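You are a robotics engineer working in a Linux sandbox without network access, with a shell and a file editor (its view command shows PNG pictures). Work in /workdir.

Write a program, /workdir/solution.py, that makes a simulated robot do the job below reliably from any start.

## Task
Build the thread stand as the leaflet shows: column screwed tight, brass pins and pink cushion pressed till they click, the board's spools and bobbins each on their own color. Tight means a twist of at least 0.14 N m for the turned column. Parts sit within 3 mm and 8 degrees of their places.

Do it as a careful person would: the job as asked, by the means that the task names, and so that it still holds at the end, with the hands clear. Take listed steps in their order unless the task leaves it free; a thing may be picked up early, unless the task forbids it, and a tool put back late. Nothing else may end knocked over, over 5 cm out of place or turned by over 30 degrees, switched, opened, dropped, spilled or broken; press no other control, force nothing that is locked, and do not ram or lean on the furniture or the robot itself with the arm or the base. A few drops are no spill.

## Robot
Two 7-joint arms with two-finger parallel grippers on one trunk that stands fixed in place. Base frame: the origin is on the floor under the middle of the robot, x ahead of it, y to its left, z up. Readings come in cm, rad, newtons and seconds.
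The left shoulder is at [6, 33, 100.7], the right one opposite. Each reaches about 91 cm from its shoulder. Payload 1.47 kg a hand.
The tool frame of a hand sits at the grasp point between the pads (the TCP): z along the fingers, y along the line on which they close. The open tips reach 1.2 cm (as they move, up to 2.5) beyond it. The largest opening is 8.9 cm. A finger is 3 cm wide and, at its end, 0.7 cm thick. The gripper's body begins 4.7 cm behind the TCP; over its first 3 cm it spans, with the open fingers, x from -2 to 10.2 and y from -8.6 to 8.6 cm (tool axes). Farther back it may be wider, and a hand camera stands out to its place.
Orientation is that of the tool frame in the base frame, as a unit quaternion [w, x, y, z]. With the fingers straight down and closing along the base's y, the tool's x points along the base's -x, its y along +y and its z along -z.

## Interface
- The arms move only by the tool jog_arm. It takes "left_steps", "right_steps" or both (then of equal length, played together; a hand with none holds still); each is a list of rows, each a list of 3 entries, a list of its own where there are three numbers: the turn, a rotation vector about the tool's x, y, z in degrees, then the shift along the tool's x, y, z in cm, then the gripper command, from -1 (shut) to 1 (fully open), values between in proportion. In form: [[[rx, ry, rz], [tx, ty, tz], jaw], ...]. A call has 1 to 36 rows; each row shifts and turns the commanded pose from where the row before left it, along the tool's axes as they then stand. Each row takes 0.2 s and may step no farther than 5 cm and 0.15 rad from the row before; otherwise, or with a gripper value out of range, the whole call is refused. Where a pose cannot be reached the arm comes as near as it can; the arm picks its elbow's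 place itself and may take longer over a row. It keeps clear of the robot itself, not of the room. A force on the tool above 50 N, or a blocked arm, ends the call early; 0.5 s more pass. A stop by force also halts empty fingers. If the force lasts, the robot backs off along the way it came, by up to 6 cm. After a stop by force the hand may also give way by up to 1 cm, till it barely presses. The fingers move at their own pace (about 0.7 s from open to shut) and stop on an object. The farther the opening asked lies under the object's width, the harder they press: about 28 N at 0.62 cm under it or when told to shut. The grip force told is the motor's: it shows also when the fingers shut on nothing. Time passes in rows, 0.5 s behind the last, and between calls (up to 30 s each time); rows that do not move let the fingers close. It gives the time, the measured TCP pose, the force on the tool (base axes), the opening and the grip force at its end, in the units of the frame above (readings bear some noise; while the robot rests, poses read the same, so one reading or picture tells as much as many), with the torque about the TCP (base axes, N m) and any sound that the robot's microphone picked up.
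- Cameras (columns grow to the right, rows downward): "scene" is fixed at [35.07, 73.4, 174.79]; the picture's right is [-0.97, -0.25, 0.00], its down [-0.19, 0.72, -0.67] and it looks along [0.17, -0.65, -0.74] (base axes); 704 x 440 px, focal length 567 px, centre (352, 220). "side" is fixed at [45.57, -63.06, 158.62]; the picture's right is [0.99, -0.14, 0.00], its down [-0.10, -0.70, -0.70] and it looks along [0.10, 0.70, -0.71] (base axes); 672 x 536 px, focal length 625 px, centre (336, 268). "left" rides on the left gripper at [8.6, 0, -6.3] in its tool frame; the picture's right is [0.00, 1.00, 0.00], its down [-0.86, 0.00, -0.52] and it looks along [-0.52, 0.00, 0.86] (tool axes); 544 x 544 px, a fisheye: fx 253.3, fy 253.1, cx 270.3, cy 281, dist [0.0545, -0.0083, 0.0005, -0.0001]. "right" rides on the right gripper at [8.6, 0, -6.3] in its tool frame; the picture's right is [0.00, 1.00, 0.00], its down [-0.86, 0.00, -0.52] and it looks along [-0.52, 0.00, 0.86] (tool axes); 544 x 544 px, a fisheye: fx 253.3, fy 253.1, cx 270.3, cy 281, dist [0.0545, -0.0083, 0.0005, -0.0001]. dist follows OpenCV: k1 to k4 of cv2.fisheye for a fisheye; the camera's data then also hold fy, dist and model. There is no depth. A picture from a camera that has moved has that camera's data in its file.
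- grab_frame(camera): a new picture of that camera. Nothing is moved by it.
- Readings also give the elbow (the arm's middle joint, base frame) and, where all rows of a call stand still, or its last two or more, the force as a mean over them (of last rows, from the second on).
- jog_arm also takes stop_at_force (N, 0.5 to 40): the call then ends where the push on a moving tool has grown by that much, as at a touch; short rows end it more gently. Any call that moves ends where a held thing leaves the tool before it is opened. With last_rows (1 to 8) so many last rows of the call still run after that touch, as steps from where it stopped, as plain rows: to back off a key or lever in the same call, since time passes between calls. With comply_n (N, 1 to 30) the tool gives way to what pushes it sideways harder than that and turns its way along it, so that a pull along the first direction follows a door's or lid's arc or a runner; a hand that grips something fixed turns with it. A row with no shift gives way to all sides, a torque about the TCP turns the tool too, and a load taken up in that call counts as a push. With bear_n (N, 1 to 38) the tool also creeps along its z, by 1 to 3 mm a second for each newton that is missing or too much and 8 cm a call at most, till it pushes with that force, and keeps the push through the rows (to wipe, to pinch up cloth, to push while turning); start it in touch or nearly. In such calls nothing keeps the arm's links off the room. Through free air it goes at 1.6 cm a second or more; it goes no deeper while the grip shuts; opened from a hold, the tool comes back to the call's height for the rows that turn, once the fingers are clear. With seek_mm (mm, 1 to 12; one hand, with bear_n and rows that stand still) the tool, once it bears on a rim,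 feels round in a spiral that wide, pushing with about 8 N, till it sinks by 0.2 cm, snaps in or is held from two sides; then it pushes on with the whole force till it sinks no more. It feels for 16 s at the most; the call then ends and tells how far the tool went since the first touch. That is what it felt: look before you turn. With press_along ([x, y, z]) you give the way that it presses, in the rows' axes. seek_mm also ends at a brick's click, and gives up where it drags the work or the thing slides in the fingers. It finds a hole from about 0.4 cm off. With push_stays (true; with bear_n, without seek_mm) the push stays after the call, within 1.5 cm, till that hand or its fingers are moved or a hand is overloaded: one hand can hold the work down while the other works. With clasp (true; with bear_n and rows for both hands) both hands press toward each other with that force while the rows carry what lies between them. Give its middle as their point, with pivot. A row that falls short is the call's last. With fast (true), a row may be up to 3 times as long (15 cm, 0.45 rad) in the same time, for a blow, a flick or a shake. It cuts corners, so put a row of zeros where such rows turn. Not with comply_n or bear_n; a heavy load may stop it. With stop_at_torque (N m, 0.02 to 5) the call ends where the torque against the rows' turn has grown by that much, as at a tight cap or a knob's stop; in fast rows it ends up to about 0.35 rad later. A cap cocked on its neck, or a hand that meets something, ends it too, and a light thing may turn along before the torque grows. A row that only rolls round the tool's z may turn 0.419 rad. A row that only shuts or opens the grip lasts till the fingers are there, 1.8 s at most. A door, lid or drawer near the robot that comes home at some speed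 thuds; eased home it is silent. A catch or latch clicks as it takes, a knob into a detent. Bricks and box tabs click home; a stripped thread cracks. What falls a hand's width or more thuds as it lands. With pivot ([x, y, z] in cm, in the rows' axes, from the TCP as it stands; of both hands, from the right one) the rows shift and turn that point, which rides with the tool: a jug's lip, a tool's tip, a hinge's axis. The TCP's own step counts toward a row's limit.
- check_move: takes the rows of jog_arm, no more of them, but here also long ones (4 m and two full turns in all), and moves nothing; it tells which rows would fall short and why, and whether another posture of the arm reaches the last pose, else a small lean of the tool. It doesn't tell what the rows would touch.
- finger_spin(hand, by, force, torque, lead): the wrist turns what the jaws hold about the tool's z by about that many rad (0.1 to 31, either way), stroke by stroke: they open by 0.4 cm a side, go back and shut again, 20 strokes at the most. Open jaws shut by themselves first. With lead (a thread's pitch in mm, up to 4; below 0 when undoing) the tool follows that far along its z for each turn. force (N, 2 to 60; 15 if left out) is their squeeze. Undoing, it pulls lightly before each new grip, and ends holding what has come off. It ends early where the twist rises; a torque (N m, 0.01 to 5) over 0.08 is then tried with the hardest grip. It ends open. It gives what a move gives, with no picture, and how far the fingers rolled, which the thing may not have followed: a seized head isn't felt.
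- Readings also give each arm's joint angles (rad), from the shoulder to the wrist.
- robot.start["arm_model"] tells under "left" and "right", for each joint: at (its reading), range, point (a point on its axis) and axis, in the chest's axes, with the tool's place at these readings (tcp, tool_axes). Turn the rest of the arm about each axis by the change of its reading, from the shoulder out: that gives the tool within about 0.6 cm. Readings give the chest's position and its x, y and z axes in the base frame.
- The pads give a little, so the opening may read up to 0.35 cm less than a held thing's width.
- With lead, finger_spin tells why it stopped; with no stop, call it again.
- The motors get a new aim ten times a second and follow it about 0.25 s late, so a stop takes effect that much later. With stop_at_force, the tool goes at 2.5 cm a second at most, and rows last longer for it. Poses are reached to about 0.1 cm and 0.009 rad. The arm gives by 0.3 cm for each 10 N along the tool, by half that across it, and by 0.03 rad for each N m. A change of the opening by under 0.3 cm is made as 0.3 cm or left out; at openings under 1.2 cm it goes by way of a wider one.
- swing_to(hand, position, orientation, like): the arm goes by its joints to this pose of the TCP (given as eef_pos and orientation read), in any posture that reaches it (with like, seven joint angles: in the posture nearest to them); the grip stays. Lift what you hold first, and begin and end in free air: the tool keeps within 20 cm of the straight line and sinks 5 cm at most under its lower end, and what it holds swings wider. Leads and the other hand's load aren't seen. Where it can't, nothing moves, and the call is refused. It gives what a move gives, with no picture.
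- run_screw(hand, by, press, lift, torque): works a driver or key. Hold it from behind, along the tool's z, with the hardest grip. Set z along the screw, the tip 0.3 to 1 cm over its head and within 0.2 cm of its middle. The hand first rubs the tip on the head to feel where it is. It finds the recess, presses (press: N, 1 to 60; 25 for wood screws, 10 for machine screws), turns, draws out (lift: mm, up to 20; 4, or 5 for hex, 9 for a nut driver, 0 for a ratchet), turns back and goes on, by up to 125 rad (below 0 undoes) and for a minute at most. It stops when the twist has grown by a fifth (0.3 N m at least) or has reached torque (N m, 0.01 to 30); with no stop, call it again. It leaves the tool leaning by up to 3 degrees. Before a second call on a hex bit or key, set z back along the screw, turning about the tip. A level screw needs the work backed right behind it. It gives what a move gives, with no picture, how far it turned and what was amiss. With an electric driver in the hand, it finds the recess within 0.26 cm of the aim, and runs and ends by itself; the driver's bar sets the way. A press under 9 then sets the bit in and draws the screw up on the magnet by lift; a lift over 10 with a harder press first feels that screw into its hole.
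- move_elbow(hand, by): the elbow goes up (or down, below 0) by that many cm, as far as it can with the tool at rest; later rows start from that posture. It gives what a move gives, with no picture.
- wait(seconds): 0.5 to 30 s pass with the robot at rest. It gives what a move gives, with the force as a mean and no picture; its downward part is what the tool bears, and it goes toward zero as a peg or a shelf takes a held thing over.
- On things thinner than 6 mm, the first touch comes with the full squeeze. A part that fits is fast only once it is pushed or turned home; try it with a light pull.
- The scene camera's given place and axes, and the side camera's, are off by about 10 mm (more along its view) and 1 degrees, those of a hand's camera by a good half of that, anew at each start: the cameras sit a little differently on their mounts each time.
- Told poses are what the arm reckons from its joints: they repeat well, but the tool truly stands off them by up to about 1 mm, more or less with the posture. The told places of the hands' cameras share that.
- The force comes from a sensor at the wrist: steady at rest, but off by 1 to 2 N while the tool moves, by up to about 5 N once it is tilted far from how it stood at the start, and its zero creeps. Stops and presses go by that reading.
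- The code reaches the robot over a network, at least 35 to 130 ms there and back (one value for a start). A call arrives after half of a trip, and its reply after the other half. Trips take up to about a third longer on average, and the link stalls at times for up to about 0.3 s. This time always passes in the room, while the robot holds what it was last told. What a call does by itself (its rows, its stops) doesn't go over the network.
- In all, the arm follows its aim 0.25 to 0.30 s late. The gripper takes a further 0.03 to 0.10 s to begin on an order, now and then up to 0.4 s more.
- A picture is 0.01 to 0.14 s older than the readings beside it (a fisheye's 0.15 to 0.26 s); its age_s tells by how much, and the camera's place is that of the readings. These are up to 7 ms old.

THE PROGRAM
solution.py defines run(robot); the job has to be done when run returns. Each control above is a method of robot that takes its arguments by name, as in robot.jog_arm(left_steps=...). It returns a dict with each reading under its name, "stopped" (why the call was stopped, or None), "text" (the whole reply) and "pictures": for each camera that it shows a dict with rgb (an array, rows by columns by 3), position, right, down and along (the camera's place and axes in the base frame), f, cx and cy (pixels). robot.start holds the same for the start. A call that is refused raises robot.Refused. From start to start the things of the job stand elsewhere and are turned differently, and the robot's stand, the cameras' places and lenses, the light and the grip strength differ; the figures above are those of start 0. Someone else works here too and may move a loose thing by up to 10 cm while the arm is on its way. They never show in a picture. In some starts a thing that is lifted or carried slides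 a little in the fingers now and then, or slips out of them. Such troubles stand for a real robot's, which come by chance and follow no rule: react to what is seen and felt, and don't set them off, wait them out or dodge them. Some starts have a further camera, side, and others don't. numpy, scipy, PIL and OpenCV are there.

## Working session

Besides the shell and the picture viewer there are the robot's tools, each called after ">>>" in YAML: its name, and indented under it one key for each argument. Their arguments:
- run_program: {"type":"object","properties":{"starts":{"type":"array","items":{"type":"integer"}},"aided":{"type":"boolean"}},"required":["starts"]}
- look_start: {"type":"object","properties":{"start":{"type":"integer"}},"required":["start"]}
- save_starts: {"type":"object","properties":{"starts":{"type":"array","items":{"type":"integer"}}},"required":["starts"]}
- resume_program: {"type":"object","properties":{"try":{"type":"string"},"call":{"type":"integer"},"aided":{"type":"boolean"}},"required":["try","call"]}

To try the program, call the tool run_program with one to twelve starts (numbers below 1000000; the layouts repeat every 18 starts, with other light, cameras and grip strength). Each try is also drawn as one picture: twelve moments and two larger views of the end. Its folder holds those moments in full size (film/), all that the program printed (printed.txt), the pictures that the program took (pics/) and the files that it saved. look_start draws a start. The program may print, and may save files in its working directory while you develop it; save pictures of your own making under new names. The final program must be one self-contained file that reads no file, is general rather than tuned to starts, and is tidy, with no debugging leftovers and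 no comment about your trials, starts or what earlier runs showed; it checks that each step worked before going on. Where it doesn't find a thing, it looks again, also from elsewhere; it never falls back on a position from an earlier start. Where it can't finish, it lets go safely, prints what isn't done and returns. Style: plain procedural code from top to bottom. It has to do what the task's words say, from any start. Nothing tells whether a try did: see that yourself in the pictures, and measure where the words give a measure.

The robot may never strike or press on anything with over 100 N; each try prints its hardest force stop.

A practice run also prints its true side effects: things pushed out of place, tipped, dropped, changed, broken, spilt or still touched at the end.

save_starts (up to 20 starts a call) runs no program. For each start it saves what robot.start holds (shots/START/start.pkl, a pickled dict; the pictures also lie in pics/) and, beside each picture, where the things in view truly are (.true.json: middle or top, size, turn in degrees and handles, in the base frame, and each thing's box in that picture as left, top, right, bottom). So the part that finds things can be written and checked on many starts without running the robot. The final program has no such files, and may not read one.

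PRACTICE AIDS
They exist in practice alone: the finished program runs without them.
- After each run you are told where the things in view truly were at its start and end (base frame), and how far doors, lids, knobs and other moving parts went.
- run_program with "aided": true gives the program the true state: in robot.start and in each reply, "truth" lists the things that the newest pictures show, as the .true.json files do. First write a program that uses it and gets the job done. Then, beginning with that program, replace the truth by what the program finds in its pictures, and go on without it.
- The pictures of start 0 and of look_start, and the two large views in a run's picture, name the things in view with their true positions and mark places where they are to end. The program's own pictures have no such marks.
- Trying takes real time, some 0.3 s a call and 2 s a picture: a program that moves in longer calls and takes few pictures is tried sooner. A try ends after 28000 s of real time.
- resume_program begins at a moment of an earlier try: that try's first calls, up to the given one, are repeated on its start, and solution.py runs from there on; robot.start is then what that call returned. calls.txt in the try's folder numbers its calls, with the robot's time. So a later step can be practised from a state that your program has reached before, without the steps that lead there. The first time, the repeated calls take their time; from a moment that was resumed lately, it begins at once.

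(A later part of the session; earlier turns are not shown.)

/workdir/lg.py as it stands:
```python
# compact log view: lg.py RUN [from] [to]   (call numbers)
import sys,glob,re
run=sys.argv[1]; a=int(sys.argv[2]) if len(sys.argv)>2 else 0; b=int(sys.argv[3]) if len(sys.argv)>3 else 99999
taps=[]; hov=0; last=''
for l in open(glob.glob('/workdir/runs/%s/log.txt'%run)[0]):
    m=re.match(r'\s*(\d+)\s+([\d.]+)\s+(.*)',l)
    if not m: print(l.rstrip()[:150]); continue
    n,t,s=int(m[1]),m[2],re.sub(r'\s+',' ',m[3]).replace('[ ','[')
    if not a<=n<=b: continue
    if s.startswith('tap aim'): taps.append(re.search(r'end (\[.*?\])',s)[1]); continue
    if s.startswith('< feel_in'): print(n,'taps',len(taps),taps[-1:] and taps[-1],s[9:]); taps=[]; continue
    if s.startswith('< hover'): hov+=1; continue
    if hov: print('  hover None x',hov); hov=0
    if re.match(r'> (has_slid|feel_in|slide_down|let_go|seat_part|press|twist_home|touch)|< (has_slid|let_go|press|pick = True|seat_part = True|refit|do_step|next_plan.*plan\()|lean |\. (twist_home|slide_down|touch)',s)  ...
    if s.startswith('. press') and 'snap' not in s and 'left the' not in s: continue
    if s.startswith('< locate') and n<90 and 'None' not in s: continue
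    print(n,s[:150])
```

>>> run_program:
  starts: [0,10,11,14]
  aided: true

```text
start 0: the program ran to its end; ended at 1299 s after 1084 calls; force stops 0; side effects: none; picture: runs/020_start0/film.png
truly, at the start (base frame, cm): green wooden spool middle [65.0, 20.0, 88.9], turned -103.0 degrees; green plastic bobbin middle [72.3, 27.8, 86.6], turned -14.0 degrees; red wooden spool middle [56.4, 36.1, 87.5], turned 177.0 degrees; red plastic bobbin middle [57.2, -15.4, 87.5], turned -61.0 degrees; blue wooden spool middle [53.8, 24.4, 88.9], turned 176.0 degrees; blue plastic bobbin middle [59.3, 10.4, 87.5], turned 39.0 degrees; yellow wooden spool middle [53.6, 16.7, 88.9], turned 145.0 degrees; yellow plastic bobbin middle [73.0, 22.3, 86.9], turned -90.0 degrees; cushion collar middle [62.0, -28.2, 87.7], turned 138.0 degrees; turned column middle [48.5, -11.1, 88.0], turned -43.0 degrees; brass pin middle [53.2, -13.5, 90.7], turned -90.0 degrees; brass pin middle [53.2, -18.3, 90.7], turned -90.0 degrees; brass pin middle [53.2, -23.1, 90.7], turned -90.0 degrees; brass pin middle [53.2, -27.9, 90.7], turned -90.0 degrees; pink cushion top middle [70.1, -28.1, 88.9], turned -10.0 degrees; thread stand base middle [59.0, -1.0, 88.5], turned -90.0 degrees
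truly, at the end (base frame, cm): green wooden spool middle [65.0, 20.0, 88.9], turned -103.0 degrees; green plastic bobbin middle [72.3, 27.8, 86.6], turned -14.0 degrees; red wooden spool middle [56.4, 36.1, 87.5], turned 177.0 degrees; red plastic bobbin middle [57.1, -15.3, 87.5], turned -60.0 degrees; blue wooden spool middle [53.8, 24.4, 88.9], turned 176.0 degrees; blue plastic bobbin middle [59.3, 10.4, 87.5], turned 39.0 degrees; yellow wooden spool middle [53.6, 16.7, 88.9], turned 145.0 degrees; yellow plastic bobbin middle [73.0, 22.3, 86.9], turned -90.0 degrees; cushion collar middle [62.0, -28.2, 87.7], turned 138.0 degrees; turned column middle [59.0, -1.0, 94.0], turned 20.0 degrees; brass pin middle [63.2, 3.0, 91.5], turned -67.0 degrees; brass pin middle [59.5, -20.5, 87.1], turned -77.0 degrees; brass pin middle [63.0, -5.2, 91.5], turned -105.0 degrees; brass pin middle [62.2, -14.6, 87.1], turned 67.0 degrees; pink cushion top middle [70.1, -28.1, 88.9], turned -10.0 degrees
The column is screwed in with 0.20 N m.
Not done: cushion, yellow spool, red spool, green spool, blue spool, yellow bobbin, red bobbin, green bobbin, blue bobbin, collar, pin, pin.

start 10: the program ran to its end; ended at 1063 s after 593 calls; force stops 0; side effects: none; picture: runs/020_start10/film.png
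truly, at the start (base frame, cm): green wooden spool middle [71.6, 44.6, 87.5], turned 9.0 degrees; green plastic bobbin middle [70.9, 27.4, 87.5], turned 53.0 degrees; red wooden spool middle [76.1, 34.1, 88.9], turned -113.0 degrees; red plastic bobbin middle [54.3, 29.3, 87.5], turned -5.0 degrees; blue wooden spool middle [70.9, 33.6, 88.9], turned 106.0 degrees; blue plastic bobbin middle [52.8, 38.4, 86.9], turned -82.0 degrees; yellow wooden spool middle [65.5, 25.3, 88.9], turned -12.0 degrees; yellow plastic bobbin middle [60.5, 33.5, 87.5], turned -55.0 degrees; cushion collar middle [66.1, -15.4, 87.7], turned -48.0 degrees; turned column middle [71.9, 20.9, 88.3], turned 5.0 degrees; brass pin middle [58.2, -3.5, 90.7], turned -90.0 degrees; brass pin middle [58.2, -8.3, 90.7], turned -90.0 degrees; brass pin middle [58.2, -13.1, 90.7], turned -90.0 degrees; brass pin middle [58.2, -17.9, 90.7], turned -90.0 degrees; pink cushion top middle [66.0, -23.5, 88.9], turned -173.0 degrees
truly, at the end (base frame, cm): green wooden spool middle [68.0, 4.8, 90.9], turned -65.0 degrees; green plastic bobbin middle [67.9, 4.8, 93.5], turned 104.0 degrees; red wooden spool middle [60.1, 13.2, 90.9], turned -131.0 degrees; red plastic bobbin middle [60.0, 13.2, 93.5], turned -20.0 degrees; blue wooden spool middle [68.2, 13.0, 90.9], turned 122.0 degrees; blue plastic bobbin middle [68.2, 12.9, 93.5], turned 51.0 degrees; yellow wooden spool middle [59.8, 5.0, 90.9], turned 1.0 degrees; yellow plastic bobbin middle [59.8, 5.0, 93.5], turned -65.0 degrees; cushion collar middle [64.0, 9.1, 98.2], turned -26.0 degrees; turned column middle [64.0, 9.0, 94.0], turned -16.0 degrees; brass pin middle [68.2, 13.0, 91.5], turned -67.0 degrees; brass pin middle [59.8, 5.0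, 91.5], turned -83.0 degrees; brass pin middle [60.0, 13.2, 91.5], turned -67.0 degrees; brass pin middle [68.0, 4.8, 91.5], turned -83.0 degrees; pink cushion top middle [64.0, 9.0, 100.0], turned -150.0 degrees
The column is screwed in with 0.25 N m.
The thread stand is built.

start 11: the program ran to its end; ended at 1393 s after 915 calls; force stops 0; side effects: thread spool green on the floor; picture: runs/020_start11/film.png
truly, at the start (base frame, cm): green wooden spool middle [54.8, 40.9, 88.9], turned 70.0 degrees; green plastic bobbin middle [53.1, 35.9, 86.6], turned 18.0 degrees; red wooden spool middle [64.5, 32.6, 88.9], turned -54.0 degrees; red plastic bobbin middle [63.4, 41.2, 87.5], turned 76.0 degrees; blue wooden spool middle [55.0, 25.0, 88.9], turned -46.0 degrees; blue plastic bobbin middle [69.8, 26.5, 87.5], turned -57.0 degrees; yellow wooden spool middle [78.0, 37.5, 88.4], turned -87.0 degrees; yellow plastic bobbin middle [66.9, 21.2, 87.5], turned 5.0 degrees; cushion collar middle [65.7, -16.0, 87.7], turned -139.0 degrees; turned column middle [52.5, -1.9, 87.8], turned -44.0 degrees; brass pin middle [58.2, -3.5, 90.7], turned -90.0 degrees; brass pin middle [58.2, -8.3, 90.7], turned -90.0 degrees; brass pin middle [58.2, -13.1, 90.7], turned -90.0 degrees; brass pin middle [58.2, -17.9, 90.7], turned -90.0 degrees; pink cushion top middle [52.5, -22.5, 88.5], turned 7.0 degrees; thread stand base middle [64.0, 9.0, 88.5], turned -90.0 degrees
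truly, at the end (base frame, cm): green wooden spool middle [27.4, 6.5, 2.0], turned 24.0 degrees; green plastic bobbin middle [53.1, 36.0, 86.6], turned 18.0 degrees; red wooden spool middle [60.0, 13.1, 90.9], turned -76.0 degrees; red plastic bobbin middle [63.4, 41.2, 87.5], turned 76.0 degrees; blue wooden spool middle [68.3, 13.0, 90.9], turned -16.0 degrees; blue plastic bobbin middle [69.8, 26.5, 87.5], turned -57.0 degrees; yellow wooden spool middle [59.9, 4.9, 90.9], turned -120.0 degrees; yellow plastic bobbin middle [66.9, 21.2, 87.5], turned 5.0 degrees; cushion collar middle [65.7, -16.0, 87.7], turned -139.0 degrees; turned column middle [64.0, 9.0, 94.0], turned 64.0 degrees; brass pin middle [68.2, 13.0, 91.5], turned -67.0 degrees; brass pin middle [59.9, 5.0, 91.5], turned -82.0 degrees; brass pin middle [60.0, 13.2, 91.5], turned -68.0 degrees; brass pin middle [68.0, 4.9, 91.5], turned -90.0 degrees; pink cushion top middle [52.4, -22.5, 88.5], turned 7.0 degrees
The column is screwed in with 0.22 N m.
Not done: cushion, green spool, yellow bobbin, red bobbin, green bobbin, blue bobbin, collar.

start 14: the program ran to its end; ended at 1079 s after 607 calls; force stops 0; side effects: none; picture: runs/020_start14/film.png
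truly, at the start (base frame, cm): green wooden spool middle [70.3, 38.9, 88.4], turned -83.0 degrees; green plastic bobbin middle [71.1, 25.4, 87.5], turned 99.0 degrees; red wooden spool middle [79.8, 35.7, 88.9], turned 111.0 degrees; red plastic bobbin middle [60.4, 18.4, 87.5], turned -152.0 degrees; blue wooden spool middle [69.9, 20.7, 88.9], turned 133.0 degrees; blue plastic bobbin middle [60.1, 38.1, 86.6], turned 152.0 degrees; yellow wooden spool middle [56.1, 10.5, 87.5], turned 89.0 degrees; yellow plastic bobbin middle [62.8, 24.0, 87.5], turned 53.0 degrees; cushion collar middle [58.1, -12.7, 87.4], turned 13.0 degrees; turned column middle [69.8, -6.5, 88.3], turned 84.0 degrees; brass pin middle [63.2, -8.5, 90.7], turned -90.0 degrees; brass pin middle [63.2, -13.3, 90.7], turned -90.0 degrees; brass pin middle [63.2, -18.1, 90.7], turned -90.0 degrees; brass pin middle [63.2, -22.9, 90.7], turned -90.0 degrees; pink cushion top middle [80.0, -26.8, 88.9], turned 151.0 degrees
truly, at the end (base frame, cm): green wooden spool middle [73.1, -0.2, 90.9], turned -119.0 degrees; green plastic bobbin middle [73.2, -0.2, 93.5], turned 59.0 degrees; red wooden spool middle [65.1, 8.2, 90.9], turned 87.0 degrees; red plastic bobbin middle [65.0, 8.2, 93.5], turned -160.0 degrees; blue wooden spool middle [73.2, 8.1, 90.9], turned 66.0 degrees; blue plastic bobbin middle [73.1, 8.1, 93.5], turned 32.0 degrees; yellow wooden spool middle [64.9, -0.1, 90.9], turned 49.0 degrees; yellow plastic bobbin middle [64.9, 0.0, 93.5], turned 30.0 degrees; cushion collar middle [69.0, 4.1, 98.2], turned 120.0 degrees; turned column middle [69.0, 4.0, 94.0], turned -180.0 degrees; brass pin middle [73.2, 8.1, 91.5], turned -121.0 degrees; brass pin middle [65.0, 8.2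, 91.5], turned -83.0 degrees; brass pin middle [73.1, -0.2, 91.5], turned -53.0 degrees; brass pin middle [64.9, 0.0, 91.5], turned -68.0 degrees; pink cushion top middle [69.0, 4.0, 100.0], turned 174.0 degrees
The column is screwed in with 0.22 N m.
The thread stand is built.
```

```bash
cd /workdir; python lg.py 020_start0 0 1100 | cut -c1-150 | head -110
```

```text
23 < touch = [2]
24 bearings left [59.04 -1.03 88.9 -0. ] [-0.33 0.08 -0.72 0. -0. 0. ] [0. 0. 0.]
56 bearings right [59.04 -1.03 88.9 -0. ] [0.03 0.4 -0.39 -0. -0.01 0. ] [-0.02 0.02 0. ]
71 > look_closer [18] red spool [-2.62 37. -1.3 ] [0.06 1. 0. ] m0.50 c0.75
82 < look_closer = None
82 > look_closer [21] yellow bobbin [13.84 23.2 -1.9 ] [1. -0.02 0. ] m0.49 c0.36
91 < locate [24] yellow bobbin [13.84 23.2 -1.9 ] [1. -0.02 0. ] m0.49 c0.36 = yellow bobbin [13.85 23.26 -1.9 ] [1. 0.01 0. ] m0.48 c0.59
91 < look_closer = None
91 > look_closer [24] pin [-5.77 -12.52 1.8 ] [0. -0. 1.] m0.45 c0.16
102 < locate [27] pin [-5.77 -12.52 1.8 ] [0. -0. 1.] m0.45 c0.16 = pin [-5.79 -12.52 1.8 ] [-0. -0. 1.] m0.45 c0.24
102 < look_closer = None
102 > look_closer [27] pin [-5.81 -17.31 1.8 ] [-0. -0. 1.] m0.43 c0.18
111 < locate [30] pin [-5.81 -17.31 1.8 ] [-0. -0. 1.] m0.43 c0.18 = pin [-5.69 -17.28 1.8 ] [0. 0. 1.] m0.44 c0.28
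111 < look_closer = None
111 > look_closer [30] pin [-5.78 -26.97 1.8 ] [-0. -0. 1.] m0.38 c0.27
117 < travel right [51.31 -32.24 98.39] 8.88 = False
123 < locate [32] pin [-5.78 -26.97 1.8 ] [-0. -0. 1.] m0.38 c0.27 = pin [-5.69 -26.87 1.8 ] [0. 0. 1.] m0.41 c0.32
123 < look_closer = None
123 > look_closer [32] pin [-5.81 -22.19 1.8 ] [-0. -0. 1.] m0.37 c0.14
129 < travel right [51.72 -27.63 98.39] 8.88 = False
135 < locate [34] pin [-5.81 -22.19 1.8 ] [-0. -0. 1.] m0.37 c0.14 = pin [-5.75 -22.13 1.8 ] [0. -0. 1.] m0.45 c0.27
135 < look_closer = None
135 > pick plan(left column 3.2 w2.55+1.3 slant 59 lean 41 roll -83 final)
141 seen_again column [-10.55 -10.12 -0.9 ] [-0.67 -0.72 -0.2 ] -> [-0.1 -0.03 0. ] m0.57 c0.47 true-est [0.13 0.06 -0. ] tilt 102
150 hold [-5.88 0. 5.46] [0.87 0. -0.49] true-est [-0.05 -0.08 -0.12] tilt 1
152 taps 1 [0.01 0.09 0.5 ]  = True
158 < slide_down = 0.45
162 on seat column 1 True true-est [-0.04 0.03 0.3 ] tilt 0
162 < seat_part = None
162 > screw_tight column [0. 0. 5.4] [0. 0. 1.]
171 < travel right [59.04 -1.03 101.41] 3.85 = False
171 < reach_around right column [0. 0. 5.4] [0. 0. 1.] [59.04 -1.03 96.91] 3.85 = None
174 seen_again column [0. 0. 5.4] [0. 0. 1.] -> [-0.02 0. 0. ] m0.70 c0.19 true-est [-0.01 0.03 -0. ] tilt 0
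205 . screw_tight [59.01 -1.04 96.82] F [-0.1 0.6 -0.3] T [0.01 -0.01 -0.18] w 2.52 18.0 the torque grew by the amount asked; the commanded pose is n
215 < twist_home = 0.20
228 < screw_tight = True
228 > pick plan(right pin 6.7 w0.50+1.3 slant 14 lean 14 roll -2 final)
233 seen_again pin [-5.69 -17.28 1.8 ] [0. 0. 1.] -> [0.07 -0.03 -0. ] m0.51 c0.23 true-est [-0.19 0.04 0. ] tilt 0
242 < travel right [63.09 2.89 98.42] = False
248 < travel right [63.1 2.87 98.42] = False
254 < travel right [63.12 2.86 98.42] = False
260 < travel right [63.13 2.84 98.42] = False
266 < travel right [63.09 2.89 96.82] = False
272 < travel right [63.1 2.87 96.82] = False
278 < travel right [63.12 2.86 96.82] = False
284 < travel right [63.13 2.84 96.82] = False
  hover None x 1
284 < seat_part = None
285 > set_down right [14]
  hover None x 10
288 . set_down [57.91 -18.9 91.2 ] F [0.2 0.2 0.5] T [-0.04 -0.03 -0.05] w 0.48 26.2 the force on the tool changed by as much as was asked; the c
291 seen_again pin [1.5 -18. 0.48] [-0.8 0. 0.6] m0.51 c0.23 -> None
291 < set_down = None
291 > search 
306 on seat pin 4 False true-est [-10.03 -16.47 -0.8 ] tilt 0
306 < locate [5] pin = pin [13.99 -10.48 -1.11] [-0.47 -0.7 0.54] m0.27 c0.35
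306 > look_closer [5] pin [13.99 -10.48 -1.11] [-0.47 -0.7 0.54] m0.27 c0.35
312 < travel right [69.32 -16.08 100.84] 8.88 = False
321 < travel right [68.21 -8.42 98.16] 8.88 = False
321 < locate [6] pin [13.99 -10.48 -1.11] [-0.47 -0.7 0.54] m0.27 c0.35 = None
321 < look_closer = None
327 < travel right [56.72 -5.56 100.97] 8.88 = False
329 SHORT ['right hand out of reach, approached as far as the arm can: row 7 (row 7: joint 5 at its end (1 is at the shoulder); short by 0.9 cm and 0.
365 on seat pin 4 False true-est [-10.03 -16.47 -0.8 ] tilt 0
365 < locate [18] pin = None
365 < search = None
365 > pick plan(right pin 6.7 w0.50+1.3 slant 14 lean 14 roll 3 final)
371 seen_again pin [-5.75 -22.13 1.8 ] [0. -0. 1.] -> [0.04 -0. -0. ] m0.45 c0.11 true-est [-0.09 0.05 0. ] tilt 0
380 < travel right [63.1 2.87 98.39] = False
386 < travel right [63.11 2.85 98.39] = False
392 < travel right [63.09 2.89 98.39] = False
398 < travel right [63.13 2.84 98.39] = False
404 < travel right [63.1 2.87 96.79] = False
410 < travel right [63.11 2.85 96.79] = False
416 < travel right [63.09 2.89 96.79] = False
422 < travel right [63.13 2.84 96.79] = False
  hover None x 1
422 < seat_part = None
423 > set_down right [14]
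  hover None x 10
429 < travel right [58.01 -20.68 94.16] = False
435 < travel right [58.02 -20.67 94.18] = False
441 < travel right [58.03 -20.65 94.19] = False
447 < travel right [58.04 -20.64 94.2 ] = False
453 < travel right [58.01 -20.68 93.36] = False
459 < travel right [58.02 -20.67 93.38] = False
465 < travel right [58.03 -20.65 93.39] = False
471 < travel right [58.04 -20.64 93.4 ] = False
  hover None x 1
474 . set_down [58.87 -22.06 93.89] F [-0.1 0.3 0.4] T [0. -0.04 -0.02] w 0.48 26.4 the force on the tool changed by as much as was asked; the c
477 seen_again pin [0. -21. 1.8] [0. 0. 1.] m0.45 c0.11 -> [-0.2 -0.09 0. ] m0.43 c0.01 true-est [0.19 0.12 -0. ] tilt 0
477 < set_down = None
477 > search 
516 < travel right [56.72 -5.56 100.97] 8.88 = False
572 < locate [29] pin = None
572 < search = None
572 > pick plan(right pin 6.7 w0.50+1.3 slant 14 lean 14 roll -6 final)
578 seen_again pin [-5.69 -26.87 1.8 ] [0. 0. 1.] -> [0.09 -0.02 -0. ] m0.48 c0.22 true-est [-0.19 0.01 0. ] tilt 0
588 < travel right [63.07 2.85 98.41] = False
594 < travel right [63.09 2.83 98.41] = False
600 < travel right [63.06 2.87 98.41] = False
606 < travel right [63.11 2.81 98.41] = False
612 < travel right [63.07 2.85 96.81] = False
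618 < travel right [63.09 2.83 96.81] = False
624 < travel right [63.06 2.87 96.81] = False
630 < travel right [63.11 2.81 96.81] = False
  hover None x 1
630 < seat_part = None
631 > set_down right [14]
  hover None x 10
```

```bash
cd /workdir && python lg.py 020_start11 70 760 | cut -c1-150 | head -90; tail -1 runs/020_start*/log.txt
```

```text
71 > look_closer [18] yellow spool [13.95 28.45 -0.45] [0.33 0.01 0.94] m0.28 c0.93
82 < look_closer = None
82 > look_closer [21] red spool [0.38 23.6 0. ] [0. -0. 1.] m0.37 c0.66
91 < locate [24] red spool [0.38 23.6 0. ] [0. -0. 1.] m0.37 c0.66 = red spool [0.33 23.62 0. ] [0. -0. 1.] m0.48 c0.76
91 < look_closer = None
91 > look_closer [24] pin [-5.74 -12.57 1.8 ] [-0. -0. 1.] m0.45 c0.19
102 < locate [27] pin [-5.74 -12.57 1.8 ] [-0. -0. 1.] m0.45 c0.19 = pin [-5.74 -12.54 1.8 ] [-0. -0. 1.] m0.49 c0.32
102 < look_closer = None
102 > pick plan(left column 3.6 w2.55+1.3 slant 59 lean 38 roll -87 final)
108 seen_again column [-11.48 -11.07 -1.08] [-0.6 -0.79 -0.15] -> [-0.02 0.02 0. ] m0.42 c0.66 true-est [0.04 0.08 -0.03] tilt 99
116 hold [-5.53 0. 5. ] [0.87 -0. -0.5 ] true-est [0.05 -0.01 -0.01] tilt 0
118 taps 1 [-0.03 0.14 0.61]  = True
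120 < slide_down = 0.37
124 on seat column 1 True true-est [-0.02 0.01 0.29] tilt 0
124 < seat_part = None
124 > screw_tight column [0. 0. 5.4] [0. 0. 1.]
127 seen_again column [0. 0. 5.4] [0. 0. 1.] -> [-0.04 0.01 -0. ] m0.62 c0.26 true-est [0.02 -0. -0.01] tilt 0
157 . screw_tight [64. 9.13 96.82] F [-0.5 0.9 -0.5] T [-0.07 -0.05 -0.17] w 2.51 17.8 the torque grew by the amount asked; the commanded pose is n
171 < twist_home = 0.22
184 < screw_tight = True
184 > pick plan(left pin 6.8 w0.50+1.3 slant 0 lean 0 roll 4 final)
188 seen_again pin [-5.74 -12.54 1.8 ] [-0. -0. 1.] -> [-0.03 0.08 0. ] m0.45 c0.40 true-est [0.03 -0.06 -0.01] tilt 0
195 longer -0.01971332117017255
199 taps 3 [-0.09 0.05 0.89]  = True
205 . press [68.12 13.03 94.88] F [-0.5 0.3 8.3] T [-0.11 -0.17 0. ] w 0.47 26.2 snap 
210 < seat_part = None
210 > pick plan(left pin 6.7 w0.50+1.3 slant 14 lean 15 roll 0 final)
213 seen_again pin [-5.62 -26.98 1.8 ] [0. 0. 1.] -> [0.1 -0.01 -0. ] m0.48 c0.31 true-est [-0.13 0.06 -0.01] tilt 0
221 longer -0.04003083461799406
227 taps 4 [0.08 -0.06 0.83]  = True
233 . press [67.94 4.94 94.66] F [-0.6 0.2 8.3] T [-0.01 -0.05 0.02] w 0.47 25.9 snap 
238 < seat_part = None
238 > pick plan(left pin 6.7 w0.50+1.3 slant 14 lean 14 roll -3 final)
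241 seen_again pin [-5.63 -22.2 1.8 ] [0. -0. 1.] -> [0.11 0. -0. ] m0.45 c0.23 true-est [-0.15 0.06 -0.01] tilt 0
249 longer 0.049207798240857414
251 taps 2 [0.06 -0.05 0.84]  = True
256 . press [59.95 13.22 94.75] F [-0.1 0. 7.6] T [-0.09 0. 0. ] w 0.47 26.1 snap 
262 < seat_part = None
262 > pick plan(right pin 6.7 w0.50+1.3 slant 14 lean 15 roll 4 final)
268 seen_again pin [-5.72 -17.39 1.8 ] [-0. 0. 1.] -> [-0.08 -0.04 0. ] m0.64 c0.24 true-est [0.1 0.1 -0.01] tilt 0
275 longer -0.0101118245289058
279 taps 3 [-0.06 -0.05 0.87]  = True
285 . press [59.59 4.84 94.7 ] F [-0.1 -0.6 7.9] T [0.04 0. -0.01] w 0.47 26.0 snap 
291 < seat_part = None
291 > pick plan(left green spool 5.7 w3.15+1.3 slant -14 lean 15 roll 5 final)
296 seen_again green spool [-9.38 31.89 0. ] [0. -0. 1.] -> [-0.04 -0.03 -0. ] m0.69 c0.94 true-est [0.01 -0.02 -0.01] tilt 0
301 . travel [58.33 25.63 99.79] F [0.1 1.1 -0.2] T [-0.16 0. 0. ] w 0.0 19.9 the held thing left the tool; the commanded pose is now the 
301 < travel left [68.2 4.49 102.26] = False
  hover None x 1
301 < seat_part = None
301 > search 
303 . travel [59.98 18.02 100.17] F [-0.3 0.4 -0.7] T [-0.06 -0.09 -0.01] w 8.87 0.0 thud, thud 
316 on seat green spool 3 False true-est [-40.62 1.71 -88.91] tilt 0
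316 < locate [5] green spool = None
357 on seat green spool 4 False true-est [-40.62 1.71 -88.91] tilt 0
357 < locate [18] green spool = green spool [19.92 -27.29 0.07] [0.57 0.04 0.82] m0.21 c0.75
357 > look_closer [18] green spool [19.92 -27.29 0.07] [0.57 0.04 0.82] m0.21 c0.75
366 < locate [21] green spool [19.92 -27.29 0.07] [0.57 0.04 0.82] m0.21 c0.75 = None
366 < look_closer = None
366 < search = None
366 > pick plan(left yellow spool 6.4 w3.15+1.3 slant 29 lean 11 roll -1 final)
372 seen_again yellow spool [13.94 28.51 -0.58] [0.32 0.01 0.95] -> [-0.08 0.08 0. ] m0.46 c0.88 true-est [0.04 0.01 0.06] tilt 19
379 hold [-1.54 0. 3.83] [0.5 -0. -0.86] true-est [-0.03 0.02 0.03] tilt 0
381 taps 1 [0.08 -0.03 5.06]  = True
383 < slide_down = 0.24
387 on seat yellow spool 1 False true-est [0.07 -0.1 -0.01] tilt 0
396 on seat yellow spool 3 True true-est [0.07 -0.1 -0.01] tilt 0
396 < seat_part = None
396 > search 
490 < locate [30] green spool = None
490 < search = None
490 > pick plan(left blue spool 6.6 w3.15+1.3 slant 0 lean 0 roll -5 final)
494 seen_again blue spool [-9.12 15.96 -0. ] [0. -0. 1.] -> [-0.01 0.02 -0. ] m0.60 c0.98 true-est [0.01 -0.04 -0.01] tilt 0
501 hold [0.01 -0. 4.23] [0.01 -0. -1. ] true-est [-0.04 0.01 0.02] tilt 1
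503 taps 1 [0.02 -0.06 5.05]  = True
505 < slide_down = 0.29
509 on seat blue spool 1 True true-est [0.07 0.01 -0.01] tilt 0
509 < seat_part = None
509 > pick plan(left red spool 6.8 w3.15+1.3 slant 0 lean 0 roll 0 final)
512 seen_again red spool [0.33 23.62 0. ] [0. -0. 1.] -> [0.03 0. -0. ] m0.66 c0.94 true-est [-0.03 -0.01 -0.01] tilt 0
520 hold [0.01 -0. 4.14] [0.01 -0. -1. ] true-est [-0.09 0.03 -0.02] tilt 0
522 taps 1 [0. -0.02 5.07]  = True
524 < slide_down = 0.33
528 on seat red spool 1 True true-est [-0.04 -0.09 -0.01] tilt 0
528 < seat_part = None
528 > search 
622 < locate [30] green spool = None
622 < search = None
622 < next_plan spool = None
622 > search tail: option used in invalid context -- 1
```

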